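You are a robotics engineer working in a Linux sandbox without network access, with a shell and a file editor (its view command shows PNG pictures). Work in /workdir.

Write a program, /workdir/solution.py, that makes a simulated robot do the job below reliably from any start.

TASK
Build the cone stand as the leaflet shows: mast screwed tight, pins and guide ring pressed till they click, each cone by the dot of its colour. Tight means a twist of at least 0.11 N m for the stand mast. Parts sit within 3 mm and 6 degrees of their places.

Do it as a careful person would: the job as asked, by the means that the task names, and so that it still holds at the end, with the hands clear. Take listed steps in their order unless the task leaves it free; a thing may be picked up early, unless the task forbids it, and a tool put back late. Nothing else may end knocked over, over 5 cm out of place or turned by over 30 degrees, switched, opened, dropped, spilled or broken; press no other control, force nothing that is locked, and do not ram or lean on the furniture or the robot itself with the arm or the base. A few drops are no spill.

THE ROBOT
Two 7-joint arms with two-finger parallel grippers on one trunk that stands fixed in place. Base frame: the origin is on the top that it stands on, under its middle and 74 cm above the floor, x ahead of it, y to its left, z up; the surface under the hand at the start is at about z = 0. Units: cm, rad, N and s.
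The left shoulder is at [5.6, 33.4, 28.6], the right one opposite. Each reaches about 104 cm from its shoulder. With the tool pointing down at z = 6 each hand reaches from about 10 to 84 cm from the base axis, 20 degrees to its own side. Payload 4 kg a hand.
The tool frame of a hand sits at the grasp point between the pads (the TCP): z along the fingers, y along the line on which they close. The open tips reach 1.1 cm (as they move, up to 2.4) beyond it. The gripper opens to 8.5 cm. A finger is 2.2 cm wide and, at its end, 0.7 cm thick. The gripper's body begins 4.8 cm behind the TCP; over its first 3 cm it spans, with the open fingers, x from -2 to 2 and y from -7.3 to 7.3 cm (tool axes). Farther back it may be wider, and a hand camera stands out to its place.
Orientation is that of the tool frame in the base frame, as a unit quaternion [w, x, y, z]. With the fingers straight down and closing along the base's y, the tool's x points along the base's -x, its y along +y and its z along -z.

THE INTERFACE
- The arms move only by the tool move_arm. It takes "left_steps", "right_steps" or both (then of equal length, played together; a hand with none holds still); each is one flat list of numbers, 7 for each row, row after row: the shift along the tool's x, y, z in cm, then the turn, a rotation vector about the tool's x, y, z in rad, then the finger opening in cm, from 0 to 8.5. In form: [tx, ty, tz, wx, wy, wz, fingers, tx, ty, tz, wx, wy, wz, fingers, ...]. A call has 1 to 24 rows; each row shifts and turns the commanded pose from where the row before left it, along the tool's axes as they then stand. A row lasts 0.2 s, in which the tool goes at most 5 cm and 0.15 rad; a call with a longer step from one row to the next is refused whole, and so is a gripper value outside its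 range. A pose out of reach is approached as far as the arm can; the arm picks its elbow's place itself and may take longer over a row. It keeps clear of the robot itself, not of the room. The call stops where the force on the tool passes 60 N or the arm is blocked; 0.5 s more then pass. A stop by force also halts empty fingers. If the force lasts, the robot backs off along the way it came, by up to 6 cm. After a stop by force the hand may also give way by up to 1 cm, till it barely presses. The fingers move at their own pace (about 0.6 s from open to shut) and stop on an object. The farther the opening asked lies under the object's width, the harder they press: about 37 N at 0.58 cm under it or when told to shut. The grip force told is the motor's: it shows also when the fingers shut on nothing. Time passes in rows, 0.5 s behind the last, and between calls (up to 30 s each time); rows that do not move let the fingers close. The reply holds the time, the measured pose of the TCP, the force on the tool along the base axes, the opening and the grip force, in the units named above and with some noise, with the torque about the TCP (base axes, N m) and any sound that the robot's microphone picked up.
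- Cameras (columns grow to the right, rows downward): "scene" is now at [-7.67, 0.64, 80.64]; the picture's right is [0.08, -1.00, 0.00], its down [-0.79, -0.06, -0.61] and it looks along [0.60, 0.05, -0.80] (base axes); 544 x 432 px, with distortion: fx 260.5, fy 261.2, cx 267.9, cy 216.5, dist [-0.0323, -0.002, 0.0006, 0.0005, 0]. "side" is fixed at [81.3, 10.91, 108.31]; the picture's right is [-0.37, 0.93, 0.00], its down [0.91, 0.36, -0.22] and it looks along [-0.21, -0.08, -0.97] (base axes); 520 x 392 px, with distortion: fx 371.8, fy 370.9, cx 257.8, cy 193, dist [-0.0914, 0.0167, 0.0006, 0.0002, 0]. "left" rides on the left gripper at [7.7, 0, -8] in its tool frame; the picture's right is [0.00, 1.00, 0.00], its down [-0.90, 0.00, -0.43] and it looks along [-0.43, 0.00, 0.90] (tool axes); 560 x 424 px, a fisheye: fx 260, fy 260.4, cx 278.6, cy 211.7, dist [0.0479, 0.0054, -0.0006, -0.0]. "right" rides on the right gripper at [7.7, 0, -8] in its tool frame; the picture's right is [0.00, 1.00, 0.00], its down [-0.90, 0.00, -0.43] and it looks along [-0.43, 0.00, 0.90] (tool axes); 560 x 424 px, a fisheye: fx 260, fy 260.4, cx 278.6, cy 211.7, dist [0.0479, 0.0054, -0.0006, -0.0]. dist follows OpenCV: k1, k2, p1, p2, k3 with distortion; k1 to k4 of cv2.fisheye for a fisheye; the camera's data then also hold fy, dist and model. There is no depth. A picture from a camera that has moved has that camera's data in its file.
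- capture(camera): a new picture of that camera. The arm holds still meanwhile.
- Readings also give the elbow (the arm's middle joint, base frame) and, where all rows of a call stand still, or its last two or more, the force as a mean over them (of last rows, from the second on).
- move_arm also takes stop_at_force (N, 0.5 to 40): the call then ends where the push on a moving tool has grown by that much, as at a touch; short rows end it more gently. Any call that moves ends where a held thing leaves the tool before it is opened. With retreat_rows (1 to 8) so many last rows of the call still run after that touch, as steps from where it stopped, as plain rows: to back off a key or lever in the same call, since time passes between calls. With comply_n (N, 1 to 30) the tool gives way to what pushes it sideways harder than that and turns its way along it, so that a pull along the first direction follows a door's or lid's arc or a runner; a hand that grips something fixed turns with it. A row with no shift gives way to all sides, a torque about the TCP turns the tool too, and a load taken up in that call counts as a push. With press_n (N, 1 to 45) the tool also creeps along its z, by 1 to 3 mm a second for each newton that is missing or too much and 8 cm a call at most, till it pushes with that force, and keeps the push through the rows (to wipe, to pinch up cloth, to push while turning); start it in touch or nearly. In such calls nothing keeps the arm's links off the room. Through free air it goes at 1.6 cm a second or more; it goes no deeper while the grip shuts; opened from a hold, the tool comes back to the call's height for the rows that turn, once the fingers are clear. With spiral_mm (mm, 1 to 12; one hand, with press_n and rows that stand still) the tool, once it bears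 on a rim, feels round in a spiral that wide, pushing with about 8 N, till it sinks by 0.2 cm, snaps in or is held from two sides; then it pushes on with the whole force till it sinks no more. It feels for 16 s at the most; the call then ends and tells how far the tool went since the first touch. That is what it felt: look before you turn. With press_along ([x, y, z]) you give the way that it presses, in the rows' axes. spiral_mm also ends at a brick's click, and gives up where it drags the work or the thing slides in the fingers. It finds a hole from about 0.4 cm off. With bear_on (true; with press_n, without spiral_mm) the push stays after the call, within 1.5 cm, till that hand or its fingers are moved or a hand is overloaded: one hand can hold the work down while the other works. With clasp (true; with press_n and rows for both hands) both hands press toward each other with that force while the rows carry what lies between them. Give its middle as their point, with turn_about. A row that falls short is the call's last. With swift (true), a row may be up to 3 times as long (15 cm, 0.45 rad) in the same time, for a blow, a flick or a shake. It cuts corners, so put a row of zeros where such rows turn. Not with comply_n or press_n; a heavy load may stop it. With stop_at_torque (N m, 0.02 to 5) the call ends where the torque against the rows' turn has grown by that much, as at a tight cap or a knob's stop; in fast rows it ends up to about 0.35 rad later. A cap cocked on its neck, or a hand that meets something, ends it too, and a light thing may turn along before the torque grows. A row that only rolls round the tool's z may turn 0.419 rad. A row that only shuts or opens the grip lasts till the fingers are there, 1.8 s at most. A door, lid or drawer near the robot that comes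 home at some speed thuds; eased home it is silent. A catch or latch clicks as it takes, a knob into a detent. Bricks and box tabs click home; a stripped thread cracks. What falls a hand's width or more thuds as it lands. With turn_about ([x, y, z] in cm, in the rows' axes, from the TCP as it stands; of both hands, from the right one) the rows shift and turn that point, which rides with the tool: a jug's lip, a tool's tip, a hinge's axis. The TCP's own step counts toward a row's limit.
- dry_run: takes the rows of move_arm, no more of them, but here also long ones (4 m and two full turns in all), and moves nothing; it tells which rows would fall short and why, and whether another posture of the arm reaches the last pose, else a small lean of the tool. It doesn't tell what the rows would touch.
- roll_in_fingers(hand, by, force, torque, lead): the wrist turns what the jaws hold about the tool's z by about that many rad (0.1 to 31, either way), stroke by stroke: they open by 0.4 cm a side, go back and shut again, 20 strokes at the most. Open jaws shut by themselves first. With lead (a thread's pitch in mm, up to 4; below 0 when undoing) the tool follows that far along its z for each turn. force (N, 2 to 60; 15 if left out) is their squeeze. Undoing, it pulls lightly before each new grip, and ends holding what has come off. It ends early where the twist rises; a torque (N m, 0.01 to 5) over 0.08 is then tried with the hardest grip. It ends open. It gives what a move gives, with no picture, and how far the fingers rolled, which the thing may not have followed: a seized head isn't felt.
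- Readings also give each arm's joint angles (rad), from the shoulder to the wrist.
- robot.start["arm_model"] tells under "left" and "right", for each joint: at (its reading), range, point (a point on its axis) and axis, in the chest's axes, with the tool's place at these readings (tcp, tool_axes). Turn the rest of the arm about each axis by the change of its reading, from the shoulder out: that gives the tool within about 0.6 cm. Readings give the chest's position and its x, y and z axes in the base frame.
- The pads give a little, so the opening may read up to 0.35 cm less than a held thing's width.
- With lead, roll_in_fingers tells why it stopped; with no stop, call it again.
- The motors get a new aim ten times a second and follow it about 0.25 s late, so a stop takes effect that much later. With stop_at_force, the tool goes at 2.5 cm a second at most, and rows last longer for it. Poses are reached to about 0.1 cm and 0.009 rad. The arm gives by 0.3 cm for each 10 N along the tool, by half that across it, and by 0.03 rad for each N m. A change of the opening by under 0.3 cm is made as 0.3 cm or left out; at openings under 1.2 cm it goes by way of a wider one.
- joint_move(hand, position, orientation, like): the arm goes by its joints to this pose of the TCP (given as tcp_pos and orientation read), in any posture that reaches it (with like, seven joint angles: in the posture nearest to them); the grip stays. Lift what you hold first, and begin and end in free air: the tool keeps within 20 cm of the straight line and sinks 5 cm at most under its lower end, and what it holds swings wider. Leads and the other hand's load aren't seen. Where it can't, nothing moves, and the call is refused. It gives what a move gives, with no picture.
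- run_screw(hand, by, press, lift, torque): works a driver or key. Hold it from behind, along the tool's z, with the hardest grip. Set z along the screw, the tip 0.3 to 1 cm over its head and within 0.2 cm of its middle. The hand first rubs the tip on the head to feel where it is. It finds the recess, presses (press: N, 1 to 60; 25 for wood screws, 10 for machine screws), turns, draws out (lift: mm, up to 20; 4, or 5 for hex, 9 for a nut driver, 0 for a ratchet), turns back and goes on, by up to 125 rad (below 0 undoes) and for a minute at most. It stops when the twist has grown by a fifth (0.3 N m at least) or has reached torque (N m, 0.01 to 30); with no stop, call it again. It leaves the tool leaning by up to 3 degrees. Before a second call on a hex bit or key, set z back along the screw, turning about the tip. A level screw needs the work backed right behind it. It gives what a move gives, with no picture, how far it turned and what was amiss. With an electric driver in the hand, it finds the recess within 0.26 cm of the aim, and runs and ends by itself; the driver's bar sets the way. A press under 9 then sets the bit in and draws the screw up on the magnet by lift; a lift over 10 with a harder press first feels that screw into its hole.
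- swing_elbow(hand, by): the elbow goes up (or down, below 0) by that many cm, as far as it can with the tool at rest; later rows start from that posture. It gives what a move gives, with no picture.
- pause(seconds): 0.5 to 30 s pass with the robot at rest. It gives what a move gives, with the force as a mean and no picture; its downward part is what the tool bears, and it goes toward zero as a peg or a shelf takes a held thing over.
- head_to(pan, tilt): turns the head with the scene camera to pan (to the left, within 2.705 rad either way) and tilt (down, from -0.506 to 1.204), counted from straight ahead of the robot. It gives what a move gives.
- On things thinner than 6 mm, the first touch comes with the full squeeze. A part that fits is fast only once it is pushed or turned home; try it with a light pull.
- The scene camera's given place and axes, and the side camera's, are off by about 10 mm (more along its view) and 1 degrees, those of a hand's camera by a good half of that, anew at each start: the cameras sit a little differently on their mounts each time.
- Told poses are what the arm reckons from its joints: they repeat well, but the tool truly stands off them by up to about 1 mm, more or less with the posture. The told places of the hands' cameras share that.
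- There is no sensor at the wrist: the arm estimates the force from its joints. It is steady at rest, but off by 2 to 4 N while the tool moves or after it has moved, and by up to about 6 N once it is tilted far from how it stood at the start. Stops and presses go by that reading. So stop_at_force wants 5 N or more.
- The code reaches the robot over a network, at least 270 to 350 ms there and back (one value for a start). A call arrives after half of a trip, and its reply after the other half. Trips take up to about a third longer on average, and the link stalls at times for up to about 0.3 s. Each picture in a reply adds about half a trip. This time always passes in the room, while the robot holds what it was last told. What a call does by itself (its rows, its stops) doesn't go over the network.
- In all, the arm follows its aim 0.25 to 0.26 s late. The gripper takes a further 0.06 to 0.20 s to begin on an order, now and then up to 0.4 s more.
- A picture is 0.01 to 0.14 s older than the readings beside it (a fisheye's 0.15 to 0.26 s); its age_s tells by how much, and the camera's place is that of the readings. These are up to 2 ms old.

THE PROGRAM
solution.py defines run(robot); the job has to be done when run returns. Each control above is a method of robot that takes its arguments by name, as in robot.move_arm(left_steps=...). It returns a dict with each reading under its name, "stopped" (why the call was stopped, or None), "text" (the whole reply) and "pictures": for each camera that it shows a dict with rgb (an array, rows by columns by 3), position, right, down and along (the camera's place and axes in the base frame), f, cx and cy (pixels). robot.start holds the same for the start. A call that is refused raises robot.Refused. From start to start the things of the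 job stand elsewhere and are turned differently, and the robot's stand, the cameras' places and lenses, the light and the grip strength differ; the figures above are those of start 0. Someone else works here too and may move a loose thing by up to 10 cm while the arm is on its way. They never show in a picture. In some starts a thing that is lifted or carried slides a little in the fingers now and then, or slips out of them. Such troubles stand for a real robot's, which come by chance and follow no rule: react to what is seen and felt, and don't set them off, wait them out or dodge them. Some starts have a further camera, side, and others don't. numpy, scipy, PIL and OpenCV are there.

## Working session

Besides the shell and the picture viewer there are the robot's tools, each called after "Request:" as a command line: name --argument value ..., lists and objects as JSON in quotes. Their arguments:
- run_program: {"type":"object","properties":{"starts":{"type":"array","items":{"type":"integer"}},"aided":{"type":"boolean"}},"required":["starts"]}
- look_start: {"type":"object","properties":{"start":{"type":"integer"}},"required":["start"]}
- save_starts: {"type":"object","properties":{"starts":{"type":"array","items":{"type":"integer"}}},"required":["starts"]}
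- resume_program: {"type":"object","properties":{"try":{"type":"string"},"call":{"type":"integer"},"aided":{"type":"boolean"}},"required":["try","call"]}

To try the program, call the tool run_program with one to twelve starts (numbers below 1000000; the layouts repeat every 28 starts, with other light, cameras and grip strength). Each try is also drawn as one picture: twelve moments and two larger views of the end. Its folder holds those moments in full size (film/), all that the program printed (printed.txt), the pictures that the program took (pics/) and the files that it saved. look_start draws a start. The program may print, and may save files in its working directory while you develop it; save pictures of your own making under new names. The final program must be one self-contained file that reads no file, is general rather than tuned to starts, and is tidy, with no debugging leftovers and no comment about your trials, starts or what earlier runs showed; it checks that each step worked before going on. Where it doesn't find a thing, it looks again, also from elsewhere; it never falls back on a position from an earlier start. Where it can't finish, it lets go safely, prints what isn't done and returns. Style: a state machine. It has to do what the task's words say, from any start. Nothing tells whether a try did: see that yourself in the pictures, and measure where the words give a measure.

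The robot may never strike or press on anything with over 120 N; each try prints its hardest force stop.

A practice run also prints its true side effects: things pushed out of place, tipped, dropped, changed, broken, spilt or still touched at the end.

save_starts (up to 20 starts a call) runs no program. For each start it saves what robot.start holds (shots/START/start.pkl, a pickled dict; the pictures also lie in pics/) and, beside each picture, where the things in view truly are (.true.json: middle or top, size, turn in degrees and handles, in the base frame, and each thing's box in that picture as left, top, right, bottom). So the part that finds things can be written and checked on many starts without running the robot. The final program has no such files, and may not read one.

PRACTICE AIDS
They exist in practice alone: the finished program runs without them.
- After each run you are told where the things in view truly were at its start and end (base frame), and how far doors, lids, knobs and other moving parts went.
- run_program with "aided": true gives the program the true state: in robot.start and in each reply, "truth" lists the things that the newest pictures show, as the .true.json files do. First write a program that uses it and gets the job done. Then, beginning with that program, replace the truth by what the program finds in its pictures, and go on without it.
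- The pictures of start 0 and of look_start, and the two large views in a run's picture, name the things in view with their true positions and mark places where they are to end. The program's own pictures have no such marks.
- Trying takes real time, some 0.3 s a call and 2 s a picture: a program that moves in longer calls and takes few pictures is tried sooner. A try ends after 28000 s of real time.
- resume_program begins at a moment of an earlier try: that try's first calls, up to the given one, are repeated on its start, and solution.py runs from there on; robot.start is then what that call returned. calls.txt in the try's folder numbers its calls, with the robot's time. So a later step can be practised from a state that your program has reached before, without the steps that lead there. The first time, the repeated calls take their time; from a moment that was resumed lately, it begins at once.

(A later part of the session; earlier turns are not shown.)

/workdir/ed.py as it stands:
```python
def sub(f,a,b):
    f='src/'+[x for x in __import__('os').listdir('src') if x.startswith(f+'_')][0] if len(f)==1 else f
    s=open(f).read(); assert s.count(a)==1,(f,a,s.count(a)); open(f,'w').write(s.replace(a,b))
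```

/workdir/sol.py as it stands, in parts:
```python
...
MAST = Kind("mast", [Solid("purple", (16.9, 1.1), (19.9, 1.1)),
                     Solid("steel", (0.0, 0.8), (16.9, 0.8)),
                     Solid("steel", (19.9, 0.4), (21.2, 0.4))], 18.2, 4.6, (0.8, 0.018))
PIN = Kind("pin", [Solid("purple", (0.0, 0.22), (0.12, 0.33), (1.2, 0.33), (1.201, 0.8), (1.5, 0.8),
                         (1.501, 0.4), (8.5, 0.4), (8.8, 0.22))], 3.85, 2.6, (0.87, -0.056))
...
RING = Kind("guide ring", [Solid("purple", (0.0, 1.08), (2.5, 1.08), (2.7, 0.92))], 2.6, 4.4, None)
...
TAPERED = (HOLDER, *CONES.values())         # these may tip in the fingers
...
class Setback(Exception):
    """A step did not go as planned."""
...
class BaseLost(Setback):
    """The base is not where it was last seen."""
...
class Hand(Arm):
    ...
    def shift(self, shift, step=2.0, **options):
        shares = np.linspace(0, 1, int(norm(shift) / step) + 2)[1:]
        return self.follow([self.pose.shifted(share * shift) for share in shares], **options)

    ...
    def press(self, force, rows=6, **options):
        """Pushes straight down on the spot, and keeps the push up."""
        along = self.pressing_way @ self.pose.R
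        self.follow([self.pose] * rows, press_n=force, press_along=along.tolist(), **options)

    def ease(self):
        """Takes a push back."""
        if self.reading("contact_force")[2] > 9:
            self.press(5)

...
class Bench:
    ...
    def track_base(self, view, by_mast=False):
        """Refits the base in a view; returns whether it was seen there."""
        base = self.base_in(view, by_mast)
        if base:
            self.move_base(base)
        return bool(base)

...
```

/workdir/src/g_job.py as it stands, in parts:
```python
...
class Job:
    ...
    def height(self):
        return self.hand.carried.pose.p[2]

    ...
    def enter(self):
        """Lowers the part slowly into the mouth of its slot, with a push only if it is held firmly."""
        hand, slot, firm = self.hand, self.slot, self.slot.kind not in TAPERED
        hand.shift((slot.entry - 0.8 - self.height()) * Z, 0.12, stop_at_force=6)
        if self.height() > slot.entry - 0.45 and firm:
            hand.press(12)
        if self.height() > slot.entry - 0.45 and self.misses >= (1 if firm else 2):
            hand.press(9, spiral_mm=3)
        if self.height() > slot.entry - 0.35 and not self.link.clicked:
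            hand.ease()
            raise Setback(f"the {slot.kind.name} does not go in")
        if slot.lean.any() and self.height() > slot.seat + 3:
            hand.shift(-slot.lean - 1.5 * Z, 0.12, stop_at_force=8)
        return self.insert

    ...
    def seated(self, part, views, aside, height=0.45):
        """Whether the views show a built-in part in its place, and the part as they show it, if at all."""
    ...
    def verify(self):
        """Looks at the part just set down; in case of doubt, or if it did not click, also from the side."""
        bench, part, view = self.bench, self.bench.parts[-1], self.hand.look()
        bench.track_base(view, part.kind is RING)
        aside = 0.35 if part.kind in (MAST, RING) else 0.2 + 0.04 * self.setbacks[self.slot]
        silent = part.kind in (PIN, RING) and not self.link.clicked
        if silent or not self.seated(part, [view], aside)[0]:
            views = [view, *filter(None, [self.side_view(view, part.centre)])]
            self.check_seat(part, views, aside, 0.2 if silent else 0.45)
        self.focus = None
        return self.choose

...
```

```bash
cd /workdir; cat src/e_hand.py; cat src/d_planning.py
```

```text
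# ---------------------------------------------------------------------------- the hands

class Setback(Exception):
    """A step did not go as planned."""


class NoWay(Setback):
    """There is no clear way to a pose; nothing has moved."""


class BaseLost(Setback):
    """The base is not where it was last seen."""


class Link:
    """The robot, its latest readings, and whether it has heard a part click home."""

    def __init__(self, robot):
        self.robot, self.readings = robot, robot.start
        self.clicked = False

    def call(self, control, **arguments):
        try:
            self.readings = getattr(self.robot, control)(**arguments)
        except self.robot.Refused as refusal:
            raise Setback(f"{control} was refused: {refusal}") from refusal
        self.clicked |= any(sound in str(self.readings.get("heard")) for sound in ("snap", "click"))
        return self.readings

    def picture(self, camera):
        return self.robot.capture(camera=camera)["pictures"][camera]


class Hand(Arm):
    def __init__(self, link, name):
        super().__init__(name)
        self.link, self.name = link, name
        self.mount = CAMERA_MOUNT
        self.casts = []                     # the colour casts of its camera's pictures
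        self.asked = min(self.opening, 8.5)
        self.load = None                    # the part in the fingers, posed in the tool frame
        self.route = None                   # the last one travelled
        self.parking = Pose((36, 62 * self.side, 33), turn((np.pi + 0.75 * self.side) * Z) @ DOWN)

    def reading(self, name):
        return self.link.readings[f"{self.name}_{name}"]

    @property
    def pose(self):
        R = Rotation.from_quat(np.roll(self.reading("orientation"), -1)).as_matrix()
        return Pose(self.reading("tcp_pos"), R)

    @property
    def opening(self):
        return self.reading("opening")

    @property
    def here(self):
        return self.coordinates([self.pose], -self.side * self.reading("joint angles")[6])[0]

    @property
    def carried(self):
        """The load, posed in the robot's frame."""
        return Part(self.load.kind, self.pose @ self.load.pose)

    @property
    def holding(self):
        return self.asked == 0 and self.opening > 0.4

    @property
    def wound_up(self):
        """Whether the shoulder has turned over into the posture in which it soon meets its stop."""
        joints = self.reading("joint angles")
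        return joints[1] < 0 or abs(joints[0]) > 2.2

    def tool_balls(self):
        if self.load:
            return np.vstack([gripper_balls(self.opening), self.load.balls])
        return np.unique(np.vstack([gripper_balls(self.opening), gripper_balls(self.asked)]), axis=0)

    def body(self):
        return self.balls(self.here[None], self.tool_balls(), np.array(self.reading("elbow")))[0]

    def look(self):
        """Takes a picture once the arm is at rest."""
        self.link.call("pause", seconds=0.5)
        picture = self.link.picture(self.name)
        tool = Pose(self.pose.p, told_camera(picture).R @ CAMERA_MOUNT.R.T)
        return View(picture, self, tool, self.opening)

    def steps(self, poses):
        """The rows that lead from where the tool is through these poses."""
        moves = [a.inverse() @ b for a, b in zip([self.pose] + poses, poses)]
        rows = [[*move.p, *Rotation.from_matrix(move.R).as_rotvec(), self.asked] for move in moves]
        return {f"{self.name}_steps": np.ravel(rows).tolist()}

    def follow(self, poses, **options):
        """Moves through the poses. Returns whether a touch that was asked for ended the move."""
        for i in range(0, len(poses), 24):
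            stopped = self.link.call("move_arm", **self.steps(poses[i:i + 24]), **options)["stopped"]
            if self.load and not self.holding:
                raise Setback(f"the {self.load.kind.name} has left the fingers")
            if stopped and not options:
                raise Setback(f"the {self.name} arm was stopped: {stopped}")
            if stopped:
                return True
        return False

    def glide(self, goal, step=2.0, **options):
        """Goes straight to a nearby pose."""
        start = self.here
        end = self.coordinates([goal], self.twist(start[None])[0])[0]
        return self.follow(poses_of(between(start, end, step, 0.1)), **options)

    def shift(self, shift, step=2.0, **options):
        shares = np.linspace(0, 1, int(norm(shift) / step) + 2)[1:]
        return self.follow([self.pose.shifted(share * shift) for share in shares], **options)

    def centre(self, point, goal):
        """Shifts the tool until this point of its frame is at the goal, as nearly as the arm can."""
        for _ in range(3):
            miss = goal - self.pose.apply(point)
            coarse = abs(miss) > [0.056, 0.056, 0.1]
            if not coarse.any():
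                break
            self.shift(miss * coarse)

    def in_reach(self, route):
        count = 24 // (len(route) - 1)
        q = np.vstack([np.linspace(a, b, count + 1)[1:] for a, b in zip(route, route[1:])])
        try:
            return "fall short" not in self.link.robot.dry_run(**self.steps(poses_of(q)))["text"]
        except self.link.robot.Refused:
            return False

    def travel(self, goal, obstacles):
        """Goes round the obstacles to a pose."""
        router = Router(self, self.here, self.coordinates([goal])[0], self.tool_balls(), obstacles)
        route = next(filter(self.in_reach, router.routes()), None)
        if route is None:
            raise NoWay(f"the {self.name} hand finds no clear way to {goal.p.round()}")
        self.drive(route)
        if norm(self.pose.p - goal.p) > 1.0 or norm(self.pose.R - goal.R).max() > 0.08:
            raise Setback(f"the {self.name} hand fell short of {goal.p.round()}")

    def drive(self, route):
        self.route = route
        legs = [between(a, b, 3.0 if self.load else 4.3, 0.13) for a, b in zip(route, route[1:])]
        self.follow(poses_of(np.vstack([np.vstack([leg, leg[-1]]) for leg in legs])))

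    def go_back(self):
        self.drive(self.route[::-1])

    def unwind(self):
        """Takes the plain posture at the parking place."""
        orientation = np.roll(Rotation.from_matrix(self.parking.R).as_quat(), 1)
        self.link.call("joint_move", hand=self.name, position=self.parking.p.tolist(),
                       orientation=orientation.tolist(), like=[-0.75 * self.side, 0.3, 0, 1.5, 0, 1.3, 0])

    def grip(self, opening):
        self.asked = opening
        self.follow([self.pose] * 2)

    def closes_on(self, width):
        self.grip(0)
        return abs(self.opening - width) < 0.45

    @property
    def pressing_way(self):
        """Where to aim for a plumb push: under load the arm stretches away from its shoulder."""
        return unit(-Z - 0.004 * (self.pose.p - self.shoulder) * [1, 1, 0])

    def press(self, force, rows=6, **options):
        """Pushes straight down on the spot, and keeps the push up."""
        along = self.pressing_way @ self.pose.R
        self.follow([self.pose] * rows, press_n=force, press_along=along.tolist(), **options)

    def ease(self):
        """Takes a push back."""
        if self.reading("contact_force")[2] > 9:
            self.press(5)

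    @staticmethod
    def viewpoints(aim, distance, leans, aside=0.0):
        """Tool poses at these leans from which the camera has aim this far ahead and to its right."""
        sight = CAMERA_MOUNT.p + distance * vec(-0.3, 0, 0.954) + aside * Y
        spins = turn(angles(16)[:, None] * Z) @ DOWN
        return [Pose(aim - R @ sight, R) for lean in leans for R in turn(lean) @ spins]


# ---------------------------------------------------------------------------- room to move

UPPER_ARM, FOREARM, WRIST = 42.1, 31.4, 30.95
SHOULDERS = {"left": vec(5.6, 33.4, 28.6), "right": vec(5.6, -33.4, 28.6)}
ROBOT_BALLS = vec(*[(5.6, side * 33.2, z, 6.5) for side in (-1, 1) for z in range(2, 30, 4)],
                  *[(0, 0, z, 5.0) for z in range(2, 60, 4)])
TRAVEL_GAP = 2.4


class Obstacles:
    """Groups of balls (x, y, z, radius) and convex blocks (their planes) to keep clear of."""

    def __init__(self, groups, blocks):
        self.groups, self.blocks = groups, blocks

    def gaps(self, balls):
        """For each set of balls, the narrowest gap between it and any obstacle, up to 5."""
        centres, radii = balls.reshape(-1, 4)[:, :3], balls[..., 3].ravel()
        nearest = radii + 5
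        middles = np.array([group[:, :3].mean(0) for group in self.groups])
        for group, middle, away in zip(self.groups, middles, cdist(middles, centres)):
            near = away - (norm(group[:, :3] - middle) + group[:, 3]).max() < nearest
            distances = (cdist(group[:, :3], centres[near]) - group[:, 3:]).min(0)
            nearest[near] = np.minimum(nearest[near], distances)
        for planes in self.blocks:
            nearest = np.minimum(nearest, (planes[:, :3] @ centres.T + planes[:, 3:]).max(0))
        return (nearest - radii).reshape(balls.shape[:-1]).min(-1)


def block(corners, padding=0.0):
    """Planes along the faces of a convex body, and more of them that round off its edges."""
    faces = np.unique(ConvexHull(corners).equations[:, :3].round(4), axis=0)
    normals = np.vstack([faces, Z])
    sums = np.array([a + b + c for a, b, c in itertools.combinations_with_replacement(normals, 3)])
    normals = unit(sums[norm(sums) > 0.3])
    return np.c_[normals, -(corners @ normals.T).max(0) - padding]


def below(height):
    return vec((0, 0, 1, -height))


def rotations(q):
    """Tool rotations of coordinates (x, y, z, lean about x, lean about y, yaw)."""
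    return turn(q[:, 3:] * [1, 1, 0]) @ turn(q[:, 5:] * Z) @ DOWN


def poses_of(q):
    return [Pose(p, R) for p, R in zip(q[:, :3], rotations(q))]


def between(start, end, step, turn_step):
    """Evenly spaced coordinates after start, up to end."""
    change = end - start
    count = int(max(norm(change[:3]) / step, (norm(change[3:5]) + abs(change[5])) / turn_step)) + 1
    return start + np.linspace(0, 1, count + 1)[1:, None] * change


class Arm:
    """Where an arm can go. Yaw is unwrapped so that the wrist never passes its stop."""

    def __init__(self, name):
        self.shoulder = SHOULDERS[name]
        self.side = np.sign(self.shoulder[1])

    def facing(self, p, axis):
        """The yaw at which the wrist is untwisted, with the camera away from the shoulder."""
        return bearing(p - WRIST * axis - self.shoulder) + np.pi

    def coordinates(self, poses, twist=0.0):
        p, R = np.array([pose.p for pose in poses]), np.array([pose.R for pose in poses])
        lean = swing(-Z, R[:, :, 2])
        yaw = bearing((turn(-lean) @ R @ DOWN)[:, :, 0])
        near = self.facing(p, R[:, :, 2]) + twist
        return np.c_[p, lean[:, :2], near + wrap(yaw - near)]

    def twist(self, q):
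        return q[:, 5] - self.facing(q[:, :3], rotations(q)[:, :, 2])

    def elbow(self, wrist, swivel):
        span = np.clip(norm(wrist - self.shoulder), 15, UPPER_ARM + FOREARM - 0.5)[:, None]
        along = unit(wrist - self.shoulder)
        out = self.side * unit(np.cross(Z, along))
        up = self.side * np.cross(along, out)
        foot = (span ** 2 + UPPER_ARM ** 2 - FOREARM ** 2) / (2 * span)
        return (self.shoulder + foot * along
                + np.sqrt(UPPER_ARM ** 2 - foot ** 2) * (np.cos(swivel) * up + np.sin(swivel) * out))

    def strain(self, q):
        """0 in a comfortable posture, 1 at the limit of reach or of a joint, or with the upper arm plumb."""
        axis = rotations(q)[:, :, 2]
        wrist = q[:, :3] - WRIST * axis
        span = norm(wrist - self.shoulder)
        bend = np.arccos(np.sum(unit(wrist - self.elbow(wrist, 0.4)) * axis, -1).clip(-1, 1))
        twist = abs(q[:, 5] - self.facing(q[:, :3], axis))
        azimuth = bearing(wrist - self.shoulder)
        forward = np.sum((self.elbow(wrist, 0.0) - self.shoulder) * heading(azimuth), -1) / UPPER_ARM
        return np.max([(span - 65) / 7.0, (36 - span) / 9, (bend - 1.7) / 0.3, (twist - 1.8) / 0.8,
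                       (abs(azimuth) - 1.5) / 0.7, (0.3 - forward) / 0.24, 0 * span], 0)

    def balls(self, q, tool_balls, elbow=None):
        """Balls that fill the hand and the arm's links in each of these postures."""
        R = rotations(q)
        wrist = q[:, :3] - WRIST * R[:, :, 2]
        centres, radii = [q[:, None, :3] + tool_balls[:, :3] @ R.transpose(0, 2, 1)], [tool_balls[:, 3]]
        share = np.linspace(0, 0.75, 4)[:, None]
        for joint in [self.elbow(wrist, s) for s in (0.0, 0.8)] if elbow is None else [elbow[None]]:
            for end in (wrist, self.shoulder):
                centres.append(joint[:, None] + 0.8 * share * (end - joint)[:, None])
                radii.append(np.full(4, 5.0))
        centres = np.concatenate(centres, 1)
        return np.concatenate([centres, np.concatenate(radii)[:, None] + 0 * centres[..., :1]], -1)

    def stance(self, poses, sweep, tool_balls, obstacles):
        """Costs of working at each pose and along sweep from it; infinite where that can't be done."""
        q = self.coordinates(poses)
        shares = np.linspace(0, 1, int(norm(sweep) / 2.5) + 2)
        samples = q[:, None] + shares[:, None] * np.r_[sweep, 0, 0, 0]
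        strain = self.strain(samples.reshape(-1, 6)).reshape(len(q), -1).max(1)
        costs = np.full(len(q), np.inf)
        headroom = np.where(tool_balls[:, 3] < 1, 0.0, np.clip(-0.3 * tool_balls[:, 2], 1.2, 7))
        for i in np.flatnonzero(strain < 1):
            balls = self.balls(samples[i], tool_balls)
            tool = balls[:, :len(tool_balls)]
            fingers = balls[0, :, 3] < 1
            gaps = vec(obstacles.gaps(balls[:, fingers]).min(), obstacles.gaps(balls[:, ~fingers]).min())
            if gaps.min() > 0.25 and np.all(tool[..., 2] - tool[..., 3] >= headroom):
                crowding = 6 * ramp(gaps, vec(1.2, 2.0), 0.25) ** 2 + ramp(gaps, 5, 2) / 3
                costs[i] = 3 * strain[i] ** 2 + crowding @ [0.6, 1]
        return costs


class Router:
    """Finds clear ways between two postures by growing a tree from each of them."""

    SCALE = vec(1, 1, 1, 16, 16, 6)

    def __init__(self, arm, start, goal, tool_balls, obstacles):
        self.arm, self.tool_balls, self.obstacles = arm, tool_balls, obstacles
        self.ends = np.array([start, goal])
        gaps = obstacles.gaps(arm.balls(self.ends, tool_balls))
        self.end_gaps, self.end_strains = np.minimum(gaps, 0.7 * gaps) - 0.1, arm.strain(self.ends)
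        self.random = np.random.default_rng(0)

    def clear(self, q):
        """Near an end, as little room will do as there is at that end."""
        level = self.SCALE * [1, 1, 0.1, 1, 1, 1]
        away = cdist(q * level, self.ends * level)
        free = self.arm.strain(q) <= np.maximum((self.end_strains + 0.15 - 0.004 * away).max(1), 1)
        need = np.minimum((self.end_gaps + 0.1 * away).min(1), TRAVEL_GAP)
        if free.any():
            free[free] = self.obstacles.gaps(self.arm.balls(q[free], self.tool_balls)) >= need[free]
        return free

    def joined(self, a, b):
        return self.clear(between(a, b, 1.2, 0.1)).all()

    def length(self, path):
        return norm(np.diff(path, axis=0) * self.SCALE).sum() + 3 * len(path)

    def grow(self, tree, target):
        """Extends the nearest branch toward the target; returns it and whether it got there."""
        branch = tree[norm((np.array([branch[-1] for branch in tree]) - target) * self.SCALE).argmin()]
        q = between(branch[-1], target, 1.2, 0.1)
        count = np.r_[self.clear(q), False].argmin()
        if count == len(q) or count > 2:
            branch = branch + [q[-1] if count == len(q) else q[count - 2]]
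            tree.append(branch)
        return branch, count == len(q)

    def connect(self):
        trees = [[[end]] for end in self.ends]
        for i in range(600):
            near, far = trees[i % 2], trees[1 - i % 2]
            origin = near[self.random.integers(len(near))][-1]
            turning = self.random.random() ** 2
            scatter = self.random.normal(size=6) * [12, 12, 6, 0.3 * turning, 0.3 * turning, 1.2 * turning]
            lift = vec(0, 0, self.random.uniform(0, 14), 0, 0, 0)
            branch, _ = self.grow(near, origin + lift + scatter * (i % 6 > 1))
            other, met = self.grow(far, branch[-1])
            if met:
                return (branch + other[-2::-1])[::1 - 2 * (i % 2)]
        return None

    def shortened(self, path):
        for _ in range(25 * (len(path) - 2)):
            i, j = np.sort(self.random.integers(len(path) - 1, size=2))
            s, t = np.clip(self.random.uniform([-0.6, 0], [1, 1.6]), 0, 1)
            a, b = path[i] + s * (path[i + 1] - path[i]), path[j] + t * (path[j + 1] - path[j])
            trial = path[:i + 1] + [a] * bool(s > 0) + [b] * bool(t < 1) + path[j + 1:]
            if i < j and self.length(trial) < self.length(path) - 0.3 and self.joined(a, b):
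                path = trial
        return path

    def routes(self):
        """Lists of postures from start to goal, short ones first."""
        if self.joined(*self.ends):
            yield list(self.ends)
        for _ in range(2):
            paths = itertools.takewhile(bool, (self.connect() for _ in range(3)))
            yield from sorted(map(self.shortened, paths), key=self.length)


# ---------------------------------------------------------------------------- grasps

def grasp_pose(kind, height, lean):
    """The tool in a part's frame, with the pads' middle at this height and leaning about their axis."""
    R = turn(lean * Y) @ DOWN
    return Pose(height * Z - (tip_reach(kind.grip_width) - PAD_LENGTH / 2) * R[:, 2], R)


def spun(pose, spins):
    return [pose @ Pose(R=turn(spin * Z)) for spin in spins]


def seat_spins(kind):
    """The turns about its axis that leave an upright part looking the same."""
    return angles(4 if kind is RING else 24)


def grasps(part, height, lean, floor):
    """Ways to take a part at this lean: the tool in the part's frame, and the tool's poses for it.

    Beside a lying part the fingertips stay above floor.
    """
    kind = part.kind
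    grasp = grasp_pose(kind, height, lean)
    if part.upright:
        yield grasp, [pose @ grasp for pose in spun(part.pose, seat_spins(kind))]
        return
    level = slanting(part.pose.p, bearing(part.pose.axis), part.pose.tilt)
    for frame in spun(level, [0, -0.25, 0.25, np.pi, np.pi - 0.25, np.pi + 0.25]):
        tool = frame @ grasp
        if tool.axis[2] > -0.45:
            continue
        corners = vec(*[(x, side * (opening / 2 + 0.7), tip_reach(opening)) for x in (-1.1, 1.1)
                        for side in (-1, 1) for opening in (kind.grip_width, kind.opening)])
        rise = max(floor - tool.apply(corners)[:, 2].min(), 0)
        upward = Z - tool.R[2, 1] * tool.R[:, 1]
        tool = tool.shifted(rise * upward / upward[2])
        pad = frame.local(tool.apply(vec(*[(x, 0, tip_reach(kind.grip_width)) for x in (-1.1, 1.1)])))
        if (np.sign(lean) * pad[:, 0]).min() < -0.15:
            yield frame.inverse() @ tool, [tool]
```

```bash
cd /workdir; ls runs | tail -12; grep -n -B8 -A40 "does not go in" runs/024_start108/dev.txt | cut -c1-200 | head -120; cat dev_tail.py
```

```text
023_start119
023_start120
024_start108
024_start112
024_start116
024_start120
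024_start121
024_start122
024_start123
024_start124
024_start125
024_start126
62-   551s [253] cpu  0.9 examine op 0.8 in hand [-0.06, -0.01, 4.3] axis [0.001, 0.002, -1.0] base [47.48, 13.02, 0.0] 0.1
63-      [254]     at [0.1, -0.05, 2.51] ax [-0.003, 0.001] F [2.2, 0.5, 2.9] op 0.8
64-      [255]     at [-0.0, -0.01, 2.49] ax [-0.003, 0.001] F [2.5, 0.6, 2.8] op 0.8
65-   554s [255] cpu  0.0 align 
66-      [256]  {'stop_at_force': 6} touch  at [0.04, -0.01, 1.56] ax [-0.003, 0.001] F [2.3, -0.1, 4.1] op 0.8
67-      [257]  {'press_n': 12}   at [0.04, -0.0, 1.47] ax [-0.008, -0.004] F [2.0, -0.4, 11.4] op 0.8
68-      [258]  {'press_n': 5}   at [-0.01, 0.01, 1.51] ax [-0.006, -0.005] F [4.1, -0.5, 4.0] op 0.8
69-   562s [258] cpu  0.0 enter 
70:!! enter: the pin does not go in
71-   562s [258] cpu  0.0 recover 
72-      fit_held pin x2 share 0.74  moved [0.0, -0.03, 0.15] [-0.1, -0.0, -0.0] ERR [0.05, -0.01, 0.18] tilt 0/0 was ERR [0.05, 0.01, 0.03] 
73-   575s [265] cpu  1.0 examine op 0.8 in hand [-0.03, -0.01, 4.15] axis [-0.001, 0.002, -1.0] base [47.47, 13.04, 0.0] 0.2
74-      [266]     at [-0.07, -0.06, 2.39] ax [-0.002, -0.002] F [1.7, -0.5, 1.6] op 0.8
75-      [267]     at [0.04, 0.05, 2.49] ax [-0.002, -0.002] F [1.5, -0.8, 1.3] op 0.8
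76-   578s [267] cpu  0.0 align 
77-      [268]  {'stop_at_force': 6} touch  at [0.01, 0.01, 1.87] ax [-0.002, -0.002] F [1.9, -1.6, 1.5] op 0.8
78-      [269]  {'press_n': 12}   at [-0.03, -0.02, 1.41] ax [-0.005, 0.001] F [0.9, -1.4, 8.5] op 0.8
79-      [270]  {'press_n': 9, 'spiral_mm': 3}   at [-0.76, 0.09, 1.23] ax [0.002, 0.016] F [0.3, -4.0, 8.7] op 0.8
80-   600s [270] cpu  0.0 enter 
81-      [271]  {'stop_at_force': 6} touch  at [-0.75, 0.08, 1.23] ax [-0.002, 0.012] F [1.5, 0.2, 1.2] op 0.8
82-   601s [271] cpu  0.0 insert 
83-      [272]  {'press_n': 16}   at [-0.74, 0.08, 1.23] ax [-0.006, 0.011] F [-1.2, 1.6, 17.0] op 0.8
84-      [273]  {'press_n': 24}   at [-0.72, 0.08, 1.17] ax [-0.01, 0.012] F [-1.5, 1.3, 25.2] op 0.8
85-      [274]  {'press_n': 31}  snap at [-0.75, 0.07, 0.78] ax [-0.013, 0.012] F [-0.2, 1.9, 31.1] op 0.8
86-      [275]  {'press_n': 16}   at [-0.75, 0.07, 0.78] ax [-0.009, 0.011] F [1.2, -0.7, 17.2] op 0.8
87-   609s [275] cpu  0.0 click 
88-   615s [278] cpu  0.0 release 
89-      fit base_in mast x1 share 0.00 moved [0.0, 0.0, 0.0] [0.0, 0.0, 0.0] ERR [0.77, -0.06, -0.0] tilt 0/0
90-      fit seated pin x1 share 0.33 moved [0.01, -0.03, -0.0] [-0.0, 0.0, 0.0] ERR [0.8, -0.17, -0.0] tilt 0/2
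91-      fit base_in mast x1 share 0.55 moved [-0.35, -0.28, -0.0] [-0.0, 0.0, 0.0] ERR [0.42, -0.34, -0.0] tilt 0/0
92-      fit seated pin x2 share 0.76 moved [-0.8, -0.04, 0.13] [0.1, 1.0, 0.0] ERR [0.07, -0.2, 0.12] tilt 1/2
93-   628s [285] cpu  0.6 verify base [47.47, 13.04, 0.0] 0.2
94-!! verify: the pin is not home
95-   631s [286] cpu  0.0 recover 
96-   708s [346] cpu  4.9 survey 14: red  [44.6, -10.4, 5.5] | yell [53.9, -26.6, 5.6] | gree [52.9, -1.9, 5.6] | blue [51.1, -19.1, 5.6] | guid [47.8, 36.7, 1.7] | pin [46.6, 51.7, 5.0] | pin [50.8, 
97-   708s [346] cpu  5.9 choose pin at [50.82, 52.02, 5.13] left cost 1.8 lean 0 -> [42.45, 18.02, 0.6]
98-      fit_resting pin x1 share 0.82  moved [-0.01, -0.04, -0.0] [-0.0, -0.0, 0.0] ERR [0.01, 0.08, -0.07] tilt 0/0 was ERR [0.02, 0.12, -0.07] 
99-   722s [350] cpu  0.2 approach [50.81, 51.98, 5.13]
100-   733s [356] cpu  0.0 grasp op 0.8 in hand [-0.03, -0.02, 4.41] axis [0.002, 0.004, -1.0] base [47.47, 13.04, 0.0] 0.2
101-   737s [358] cpu  0.1 carry 
102-      fit_held pin x2 share 0.68  moved [0.01, -0.03, 0.07] [-0.1, -0.0, -0.0] ERR [0.01, -0.01, 0.04] tilt 0/0 was ERR [0.01, 0.01, -0.04] 
103-   751s [365] cpu  0.9 examine op 0.8 in hand [-0.06, -0.01, 4.33] axis [0.004, 0.003, -1.0] base [46.82, 13.11, 0.0] -0.8
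104-      [366]     at [0.03, 0.01, 2.43] ax [0.001, -0.002] F [1.9, 0.5, 2.2] op 0.8
105-   753s [366] cpu  0.0 align 
106-      [367]  {'stop_at_force': 6}   at [-0.02, -0.01, 1.2] ax [-0.001, -0.0] F [1.0, 0.0, 6.6] op 0.8
107-   756s [367] cpu  0.0 enter 
108-      [368]  {'stop_at_force': 6} touch snap at [-0.08, 0.01, 0.82] ax [0.002, -0.0] F [2.5, -0.3, -1.4] op 0.8
109-   757s [368] cpu  0.0 insert 
110-      [369]  {'press_n': 16}   at [-0.05, 0.01, 0.63] ax [-0.002, 0.001] F [-1.2, 2.2, 17.3] op 0.8


# ======== development only
import pickle, time, traceback, sys, builtins
OUT = []
def say(*a): OUT.append(' '.join(map(str, a)))
def print(*a, **k): say('!!', *a); builtins.print(f'{REC[0].t:.0f}s [{len(REC[0].log)-1}]', *a)
REC = []; DROPS = 0
def dump_pose(p): return None if p is None else (p.p.copy(), p.R.copy())
NAMES = {'stand mast': 'mast', 'spool pin': 'pin', 'cone holder': 'holder', 'guide ring': 'guide ring', **{f'{c} rayon cone': f'{c} cone' for c in COLOURS}}
class Recorder:
    def __init__(s, robot):
        s.r = robot; s.start = robot.start; s.Refused = robot.Refused; s.job = None; s.state = ''; s.t = 0; s.truth = []
        s.log = [('start', {}, s.slim(robot.start), None)]
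    def slim(s, r):
        r = dict(r)
        if 'pictures' in r: r['pictures'] = {c: {k: v for k, v in p.items() if k != 'rgb'} for c, p in r['pictures'].items()}
        return r
    def belief(s):
        j = s.job; b = j.bench
        return dict(state=s.state, base=dump_pose(b.base), leaflet=dump_pose(b.leaflet), hand=j.hand and j.hand.name,
                    slot=j.slot and (j.slot.kind.name, j.slot.place), parts=[(p.kind.name, dump_pose(p.pose), bool(p.slot)) for p in b.parts],
                    hands={h.name: dict(mount=dump_pose(h.mount), opening=h.opening, tool=dump_pose(h.pose), load=h.load and (h.load.kind.name, dump_pose(h.load.pose))) for h in j.hands})
    def true_error(s, part):
        c = [t for t in s.truth if NAMES.get(t['name']) == part.kind.name]
        if not c: return ''
        t = min(c, key=lambda t: norm(part.centre - t['centre']))
        return f' ERR {P3(part.centre - t["centre"])} tilt {np.degrees(part.pose.tilt):.0f}/{t.get("tilt", 0)}'
    def dropping(s, name, kw):
        j = s.job
        if not DROPS or name != 'move_arm' or s.state not in ('carry', 'hand_over', 'align') or not j.hand.load or j.hand.name + '_steps' not in kw or len(kw) > 1: return None
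        if 'rng' not in s.__dict__:
            s.rng = np.random.default_rng(int(abs(s.start['left_tcp_pos'][0] * 1000 + s.start['right_tcp_pos'][1] * 77777)))
            s.todo = list(s.rng.choice(['mast', 'pin', 'holder', 'cone', 'ring'], DROPS, replace=False, p=[.12, .22, .24, .28, .14])); say('DROPS', s.todo)
        kind = j.hand.load.kind.name.split()[-1]; rows = np.reshape(kw[j.hand.name + '_steps'], (-1, 7))
        if kind not in s.todo: return None
        if s.state == 'align':
            if s.rng.random() < 0.4: return None
            rows = np.vstack([rows, np.zeros((3, 7))])
        elif len(rows) < 5 or s.rng.random() < 0.45: return None
        s.todo.remove(kind); i = s.rng.integers(0, min(len(rows) - 2, 8 if kind == 'ring' else 20)); rows = rows[:i + 3].copy(); rows[i:, 6] = min(j.hand.opening + 1.6, 8.5)
        rows = np.vstack([rows, np.zeros((4, 7))]); r = s.r.move_arm(**{j.hand.name + '_steps': rows.ravel().tolist()})
        r['stopped'] = 'dropped on purpose'; print('DROP', kind, 'at', r[j.hand.name + '_tcp_pos']); return r
    def __getattr__(s, name):
        def f(**kw):
            bel = s.belief()
            try:
                r = s.dropping(name, kw) or getattr(s.r, name)(**kw)
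            except s.Refused as e:
                s.log.append((name, kw, 'REFUSED ' + str(e), bel)); say('REFUSED', name, e); raise
            s.log.append((name, kw, s.slim(r), bel)); s.t = r.get('time_s', s.t)
            if name == 'capture' and 'truth' in r: s.truth = r['truth'] if isinstance(r['truth'], list) else r['truth'].get('things', [])
            opts = {k: v for k, v in kw.items() if 'steps' not in k and 'along' not in k}
            j = s.job; info = ''
            if name == 'move_arm' and s.state in DETAIL and j.hand.load and j.hand.name + '_steps' in kw:
                old, j.link.readings = j.link.readings, r
                c = j.bench.base.inverse() @ j.hand.carried.pose
                info = f'at {P3(c.p - j.slot.place)} ax {np.round(c.axis[:2], 3).tolist()} F {j.hand.reading("contact_force")} op {j.hand.opening}'
                j.link.readings = old
            if name == 'roll_in_fingers': info = f'rolled {r.get("fingers rolled")}'; opts = ''
            if info or r.get('stopped') or r.get('heard') or name == 'joint_move':
                st = str(r.get('stopped') or '')
                say(f'      [{len(s.log)-1}]', name.replace('move_arm', ''), opts or '', 'touch' if 'as much as was asked' in st else st[:150], r.get('heard') or '', info)
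            if r.get('heard') and s.state not in ('click',): builtins.print(f'{s.t:.0f}s heard', r['heard'], 'in', s.state)
            if name == 'dry_run' and 'fall short' in r['text']: say('      dry', r['text'][:200])
            return r
        return f
DETAIL = ('align', 'enter', 'insert', 'settle', 'click', 'start_thread')
def P3(v): return np.round(v, 2).tolist()
def deg(R): return np.round(np.degrees(Rotation.from_matrix(R).as_rotvec()), 1).tolist()
def instrument(rec):
    def wrap_state(name):
        f = getattr(Job, name)
        def g(self):
            t = time.process_time(); rec.state = name
            try: return f(self)
            finally:
                h = self.hand; b = self.bench; info = ''
                if name == 'choose' and self.plan: p = self.plan; info = f'{p.part.kind.name} at {P3(p.part.centre)} {p.hand.name} cost {p.cost:.1f} lean {np.degrees(np.pi-p.grasp.tilt):.0f} -> {P3(self.slot.pose(b.base).p)}' + (f' SET {P3(p.setting.p)}' if p.setting else '')
                if name in ('overlook', 'calibrate', 'relocate') and b.base: info = f'base {P3(b.base.p)} {np.degrees(b.base.yaw):.1f} leaflet {P3(b.leaflet.p)} {np.degrees(b.leaflet.yaw):.0f}'
                if name == 'survey': info = f'{len(b.parts)}: ' + ' | '.join(f'{p.kind.name[:4]} {np.round(p.centre,1).tolist()}' + ('' if p.upright else 'L') for p in b.loose())
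                if name == 'approach': info = f'{P3(self.plan.part.centre)}'
                if name in ('grasp', 'hand_over', 'examine') and h.load: info = f'op {h.opening} in hand {P3(h.load.pose.p)} axis {np.round(h.load.pose.axis,3).tolist()} base {P3(b.base.p)} {np.degrees(b.base.yaw):.1f}'
                if name in ('tighten', 'verify'): info = f'base {P3(b.base.p)} {np.degrees(b.base.yaw):.1f}'
                say(f'{rec.t:6.0f}s [{len(rec.log)-1}] cpu {time.process_time()-t:4.1f} {name} {info}')
        g.__name__ = name
        setattr(Job, name, g)
    for n in 'overlook calibrate survey choose approach grasp hand_over carry examine steady align enter insert settle click start_thread tighten release verify recover give_up finish put_back inspect relocate set_aside'.split():
        if hasattr(Job, n): wrap_state(n)
    fp = fit_part
    def fit_logged(views, kind, pose, *a, **k):
        part, share = fp(views, kind, pose, *a, **k)
        caller = traceback.extract_stack()[-2].name
        if rec.state != 'survey' and caller not in ('fit_held', '<genexpr>', 'fit_resting'): say(f'      fit {caller} {kind.name} x{len(views)} share {share:.2f} moved {P3(part.pose.p-pose.p)} {deg(part.pose.R@pose.R.T)}' + rec.true_error(part))
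        return part, share
    globals()['fit_part'] = fit_logged
    def logged(name):
        f = globals()[name]
        def g(views, part, *a):
            r = f(views, part, *a)
            if rec.state != 'survey': say(f'      {name} {part.kind.name} x{len(views)} share {r[1]:.2f} {"SLID" if r[2:] and r[2] else ""} moved {P3(r[0].pose.p-part.pose.p)} {deg(r[0].pose.R@part.pose.R.T)}' + rec.true_error(r[0]) + ' was' + rec.true_error(part).split('tilt')[0])
            return r
        globals()[name] = g
    logged('fit_held'); logged('fit_resting')
def run(robot):
    rec = Recorder(robot); REC.append(rec); instrument(rec); t = time.time()
    try: rec.job = Job(rec); rec.job.run()
    except Exception: builtins.print(traceback.format_exc()); say(traceback.format_exc())
    finally:
        if type(robot).__name__ != "Mock":
            pickle.dump(rec.log, open('log.pkl', 'wb')); open('dev.txt', 'w').write('\n'.join(OUT) + '\n')
```

```bash
cd /workdir; cat t58.py; cat tu.py | head -80
```

```text
import re,glob,numpy as np
rows=[]
for f in sorted(glob.glob('runs/02[0-4]_*/dev.txt')):
    L=open(f).read().split('\n'); kind=None; err=None
    for i,l in enumerate(L):
        m=re.search(r'choose (\w+ ?\w*) at',l)
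        if m: kind=m.group(1)
        m=re.search(r'fit_held pin x2.*ERR \[([^\]]*)\] tilt',l)
        if m: err=eval(m.group(1))
        if kind=='pin' and re.search(r' align $',l):
            seq=[]
            for k in L[i+1:]:
                m=re.search(r"\{'(\w+)': (\d+)(.*?)\} +(touch)? *(snap)? *at \[([^\]]*)\].*F \[([^\]]*)\]",k)
                if m: seq.append((m.group(1)[0]+m.group(2)+('S' if 'spiral' in m.group(3) else ''),eval(m.group(6))[2],bool(m.group(5))))
                if ' release' in k or k.startswith('!!'): break
            if seq and seq[0][1]>1.35: print(f[5:17],np.round(err,2),' '.join(f'{a}:{z:.2f}{"*" if s else ""}' for a,z,s in seq),k[:30] if k.startswith('!!') else '')
            rows.append(seq[0][1] if seq else np.nan)
print(len(rows),np.nanpercentile(rows,[0,25,50,75,90,100]))
import pickle,glob,json,sys,time
from sol import *
class H:  # stand-in for a hand
    def __init__(s): s.mount=CAMERA_MOUNT; s.casts=[]
def qR(q): return Rotation.from_quat([q[1],q[2],q[3],q[0]]).as_matrix()
OFF={'left':vec(0.019,-0.013,0.022),'right':vec(-0.074,-0.1,-0.096)}
def mk(pic,hand,opening,off):
    t=told_camera(pic).shifted(-off)@CAMERA_MOUNT.inverse()
    return View(pic,hand,t,opening)
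def old(f,h,hand,op=None):
    pic,r=pickle.load(open(f,'rb')); return mk(pic,hand,r.get(h+'_opening',8.5) if op is None else op,OFF[h])
def start(s):
    d=pickle.load(open(f'shots/{s}/start.pkl','rb')); V={}
    for c,p in d['pictures'].items():
        if c in('left','right'): V[c]=View(p,H(),Pose(d[c+'_tcp_pos'],qR(d[c+'_orientation'])),8.5)
        else: V[c]=View(p)
    th={}
    for f in glob.glob(f'shots/{s}/pics/*.true.json'):
        for t in json.load(open(f))['things']: th[(t['name'],tuple(t['centre']))]=t
    return d,V,list(th.values())
def draw(v,parts,others=(),sc=2,mask=True,box=None):
    im=np.clip(v.rgb*(1 if not mask else (0.75+0.25*v.usable[...,None]))+(0 if not mask else (1-v.usable[...,None])*np.array([0,40,0])),0,255).astype(np.uint8)
    im=cv2.resize(im,None,fx=sc,fy=sc,interpolation=cv2.INTER_CUBIC)
    allp=[]
    for p in parts:
        for pts,n,o,w,sw in part_edges(v,p,[q for q in list(parts)+list(others) if q is not p],2):
            u=v.project(pts); allp.append(u)
            for a,oo,ww in zip(u,o,w):
                cv2.circle(im,tuple(((a+0.5)*sc*8-4).astype(int)),6,(0,255,0) if ww>0.2 and abs(oo)<1.1 else (255,0,0),-1,shift=3)
    if box and allp and len(np.vstack(allp)):
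        c=(np.vstack(allp).min(0)+np.vstack(allp).max(0))/2*sc
        im=cv2.getRectSubPix(im,(box,box),tuple(map(float,c)))
    return im
def save(ims,cols,f='v.png'):
    Hh=max(i.shape[0] for i in ims);W=max(i.shape[1] for i in ims)
    ims=[cv2.copyMakeBorder(i,0,Hh-i.shape[0],0,W-i.shape[1],0) for i in ims]
    while len(ims)%cols: ims.append(np.zeros_like(ims[0]))
    cv2.imwrite(f,np.vstack([np.hstack(ims[i:i+cols]) for i in range(0,len(ims),cols)])[:,:,::-1])
def hands0():
    out={}
    for h in ('left','right'):
        hd=H(); vs=[old(f'runs/004_start0/cal_{h}_{i}.pkl',h,hd) for i in range(9)]
        b,sc=find_base(vs[0]); b,n=fit_base(vs[0],b,[])
        m,b,e=fit_mount(vs,[base_marks(v,b,[],0.6) for v in vs],b); hd.mount=m; out[h]=hd
    return out
def truth_parts(th):
    out=[]
    for t in th:
        n=t['name']; c=vec(*t['centre'])
        if 'rayon' in n: out.append(Part(CONES[n.split()[0]],Pose(c-5*Z)))
        elif 'holder' in n: out.append(Part(HOLDER,Pose(c-2.1*Z)))
        elif 'pin' in n: out.append(Part(PIN,Pose(c-4.4*Z)))
        elif 'ring' in n: out.append(Part(RING,Pose(c-1.35*Z,turn(np.radians(t['yaw'])*Z))))
        elif 'mast' in n:
            a=heading(np.radians(t['yaw'])-np.pi/2); a=a if abs(t['yaw'])>20 else -a; out.append(Part(MAST,Pose(c-10.6*a,turn(swing(Z,a)))))
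    return out
def mounts0():
    out={}
    for h,m in pickle.load(open('mounts0.pkl','rb')).items():
        out[h]=H(); out[h].mount=m
    return out
def profile_view(v,part,rmax=3.0,res=0.01,pad=0.8):
    """picture resampled on the plane through the axis that faces the camera"""
    e=part.pose.local(v.camera.p); side=heading(bearing(e)+np.pi/2)
    hs=np.arange(part.kind.length+pad,-pad,-res); rs=np.arange(-rmax,rmax,res)
    pts=hs[:,None,None]*Z+rs[None,:,None]*side
    im=np.clip(255*(v.read(v.rgb,v.project(part.pose.apply(pts)),cv2.INTER_CUBIC).clip(0,255)/255)**0.6,0,255).astype(np.uint8).copy()
    for s in part.kind.solids:
        for sg in(-1,1):
            cv2.polylines(im,[np.c_[(sg*s.r+rmax)/res,(hs[0]-s.h)/res].astype(np.int32)],False,(255,0,0),1)
    return im
import os
def pics_of(run):
    out=[]
    for f in sorted(glob.glob(f'runs/{run}/pics/*.png'),key=lambda f:int(os.path.basename(f).split('_')[0])):
        n,c=os.path.basename(f)[:-4].split('_')
        p=json.load(open(f[:-4]+'.json')); p['rgb']=cv2.imread(f)[:,:,::-1].copy(); out.append((int(n),c,p))
    return out
def raw_views(run,s,count=None):
    d,V,th=start(s); hands={}; off={}
```

```bash
cd /workdir; cp -r src src_v6; cat > /tmp/e.py <<'EOF'
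from ed import sub
sub('g','''        hand, slot, firm = self.hand, self.slot, self.slot.kind not in TAPERED
        hand.shift((slot.entry - 0.8 - self.height()) * Z, 0.12, stop_at_force=6)
        if self.height() > slot.entry - 0.45 and firm:
            hand.press(12)
        if self.height() > slot.entry - 0.45 and self.misses >= (1 if firm else 2):
            hand.press(9, spiral_mm=3)
        if self.height() > slot.entry - 0.35 and not self.link.clicked:
            hand.ease()
            raise Setback(f"the {slot.kind.name} does not go in")
''','''        def depth():
            return np.inf if self.link.clicked else slot.entry - self.height()

        hand, slot, firm = self.hand, self.slot, self.slot.kind not in TAPERED
        hand.shift((depth() - 0.8) * Z, 0.12, stop_at_force=6)
        if firm and depth() < 0.45:
            hand.press(12)
        if firm and 0.15 < depth() < 0.45:
            hand.press(20)
        if self.misses > 1 and depth() < 0.35:
            hand.press(9, spiral_mm=3)
        if depth() < 0.35:
            hand.ease()
        if depth() < 0.35:
            raise Setback(f"the {slot.kind.name} does not go in")
''')
sub('g','''        bench.track_base(view, part.kind is RING)
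        aside = 0.35 if part.kind in (MAST, RING) else 0.2 + 0.04 * self.setbacks[self.slot]
        silent = part.kind in (PIN, RING) and not self.link.clicked
        if silent or not self.seated(part, [view], aside)[0]:
''','''        tracked = bench.track_base(view, part.kind is RING)
        aside = 0.35 if part.kind in (MAST, RING) else 0.2 + 0.04 * self.setbacks[self.slot]
        silent = part.kind in (PIN, RING) and not self.link.clicked
        if silent or not self.seated(part, [view], aside)[0]:
            if not tracked and not self.base_sought:
                part.slot = part.slot if self.link.clicked or part.kind is MAST else None
                raise BaseLost("the base is not where it was")
''')
EOF
python3 /tmp/e.py; grep -n "base_sought" src/g_job.py; python3 t58.py | tail -45 | cut -c1-150
```

```text
21:        self.base_lost = self.base_sought = False
120:                self.base_lost, self.base_sought, bench.unseen = False, True, -9.0
142:                self.misses, self.base_sought = 0, False
263:        if not bench.track_base(view, kind is RING) and not self.base_sought:
457:            if not tracked and not self.base_sought:
023_start115 [ 0.09  0.04 -0.02] s6:1.50 p12:1.13 s6:1.02 p16:1.02 p24:0.60* p16:0.60 
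023_start115 [-0.08  0.12 -0.01] s6:1.43 p12:1.11 s6:1.00 p16:0.97 p24:0.93 p31:0.57* p16:0.56 
023_start116 [-0.03  0.03  0.2 ] s6:1.83 p12:1.35 s6:1.24 p16:1.24 p24:1.12 p31:0.69* p16:0.69 
023_start116 [-0.03 -0.08  0.08] s6:1.49 p12:1.17 s6:0.85 p16:0.65* p16:0.65 
023_start116 [-0.01 -0.09 -0.02] s6:1.41 p12:1.05 s6:0.55* p16:0.55 
023_start118 [0.03 0.05 0.07] s6:1.71 p12:1.26 s6:1.10 p16:1.11 p24:1.04 p31:0.61* p16:0.61 
023_start118 [-0.03 -0.2  -0.26] s6:1.56 p12:1.56 p5:1.56 !! enter: the pin does not go 
023_start119 [-0.11  0.    0.03] s6:1.50 p12:1.16 s6:1.05 p16:1.05 p24:0.95 p31:0.58* p16:0.57 
023_start119 [ 0.03  0.04 -0.02] s6:1.41 p12:1.09 s6:0.99 p16:0.99 p24:0.90 p31:0.49* p16:0.49 
024_start108 [0.06 0.08 0.08] s6:1.52 p12:1.25 s6:1.10 p16:1.10 p24:0.70* p16:0.70 
024_start108 [0.07 0.   0.05] s6:1.56 p12:1.47 p5:1.51 !! enter: the pin does not go 
024_start108 [ 0.05 -0.01  0.18] s6:1.87 p12:1.41 p9S:1.23 s6:1.23 p16:1.23 p24:1.17 p31:0.78* p16:0.78 
024_start108 [ 0.08  0.05 -0.06] s6:1.69 p12:1.11 s6:0.93 p16:0.93 p24:0.58* p16:0.58 
024_start112 [-0.02 -0.03 -0.06] s6:1.46 p12:1.14 s6:1.02 p16:1.04 p24:0.94 p31:0.49* p16:0.49 
024_start112 [-0.06 -0.04 -0.01] s6:1.49 p12:1.20 s6:1.07 p16:1.07 p24:1.00 p31:0.58* p16:0.58 
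024_start116 [-0.02  0.01  0.04] s6:1.46 p12:1.10 s6:0.61* p16:0.61 
024_start116 [-0.07  0.01  0.02] s6:1.42 p12:1.06 s6:0.60* p16:0.58 
024_start116 [-0.08 -0.06 -0.05] s6:1.45 p12:1.10 s6:0.99 p16:0.99 p24:0.94 p31:0.50* p16:0.50 
024_start116 [0.03 0.01 0.04] s6:1.70 p12:1.14 s6:1.02 p16:1.02 p24:0.62* p16:0.62 
024_start120 [-0.06 -0.03 -0.05] s6:1.52 p12:1.43 s6:1.11 p16:1.12 p24:1.00 p31:0.51* p16:0.51 
024_start120 [-0.03 -0.04  0.01] s6:1.70 p12:1.35 s6:1.12 p16:1.12 p24:1.04 p31:0.61* p16:0.61 
024_start120 [ 0.   -0.05 -0.05] s6:1.48 p12:1.15 s6:1.03 p16:1.02 p24:0.62* p16:0.62 
024_start121 [ 0.02 -0.    0.02] s6:1.67 p12:1.14 s6:0.81 p16:0.63* p16:0.63 
024_start121 [ 0.05 -0.02  0.01] s6:1.53 p12:1.44 s6:1.06 p16:1.04 p24:0.59* p16:0.59 
024_start121 [ 0.01 -0.   -0.  ] s6:1.53 p12:1.21 s6:1.09 p16:1.10 p24:0.98 p31:0.60* p16:0.60 
024_start122 [-0.08 -0.03 -0.08] s6:1.71 p12:1.13 s6:0.97 p16:0.96 p24:0.57* p16:0.57 
024_start122 [-0.04  0.04 -0.09] s6:1.46 p12:1.12 s6:0.99 p16:0.99 p24:0.60* p16:0.60 
024_start122 [-0.04 -0.01  0.01] s6:1.41 p12:1.07 s6:0.62* p16:0.62 
024_start122 [0.01 0.06 0.05] s6:1.43 p12:1.17 s6:0.97 p16:0.96 p24:0.61* p16:0.61 
024_start123 [-0.04  0.05 -0.02] s6:1.77 p12:1.77 p5:1.77 !! enter: the pin does not go 
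024_start123 [0.03 0.01 0.04] s6:1.48 p12:1.15 s6:1.08 p16:1.07 p24:0.63* p16:0.63 
024_start123 [0.03 0.08 0.05] s6:1.47 p12:1.14 s6:0.97 p16:0.98 p24:0.59* p16:0.58 
024_start123 [ 0.    0.04 -0.06] s6:1.44 p12:1.12 s6:0.97 p16:0.97 p24:0.56* p16:0.56 
024_start123 [0.05 0.   0.03] s6:1.49 p12:1.17 s6:1.06 p16:1.06 p24:0.58* p16:0.58 
024_start124 [-0.11 -0.07  0.05] s6:1.52 p12:1.41 s6:1.16 p16:1.14 p24:1.04 p31:0.58* p16:0.57 
024_start124 [-0.02 -0.05  0.  ] s6:1.54 p12:1.17 s6:1.06 p16:1.06 p24:0.60* p16:0.60 
024_start124 [-0.1  -0.04 -0.  ] s6:1.51 p12:1.23 s6:1.06 p16:1.06 p24:0.61* p16:0.61 
024_start125 [-0.05  0.06 -0.  ] s6:1.44 p12:1.11 s6:0.96 p16:0.96 p24:0.59* p16:0.59 
024_start125 [ 0.    0.05 -0.01] s6:1.54 p12:1.22 s6:1.11 p16:1.11 p24:1.01 p31:0.56* p16:0.55 
024_start125 [ 0.04 -0.06 -0.17] s6:1.49 p12:0.85 s6:0.47* p16:0.47 
024_start125 [ 0.08  0.   -0.02] s6:1.47 p12:1.14 s6:0.97 p16:0.98 p24:0.61* p16:0.61 
024_start126 [0.01 0.   0.03] s6:1.50 p12:1.16 s6:1.02 p16:1.02 p24:0.58* p16:0.58 
024_start126 [-0.04  0.04 -0.02] s6:1.39 p12:1.09 s6:0.94 p16:0.80 p24:0.60* p16:0.60 
024_start126 [-0.03 -0.01 -0.05] s6:1.62 p12:1.61 p5:1.38 !! enter: the pin does not go 
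148 [0.44   1.3725 1.47   1.5275 1.64   1.87  ]
```

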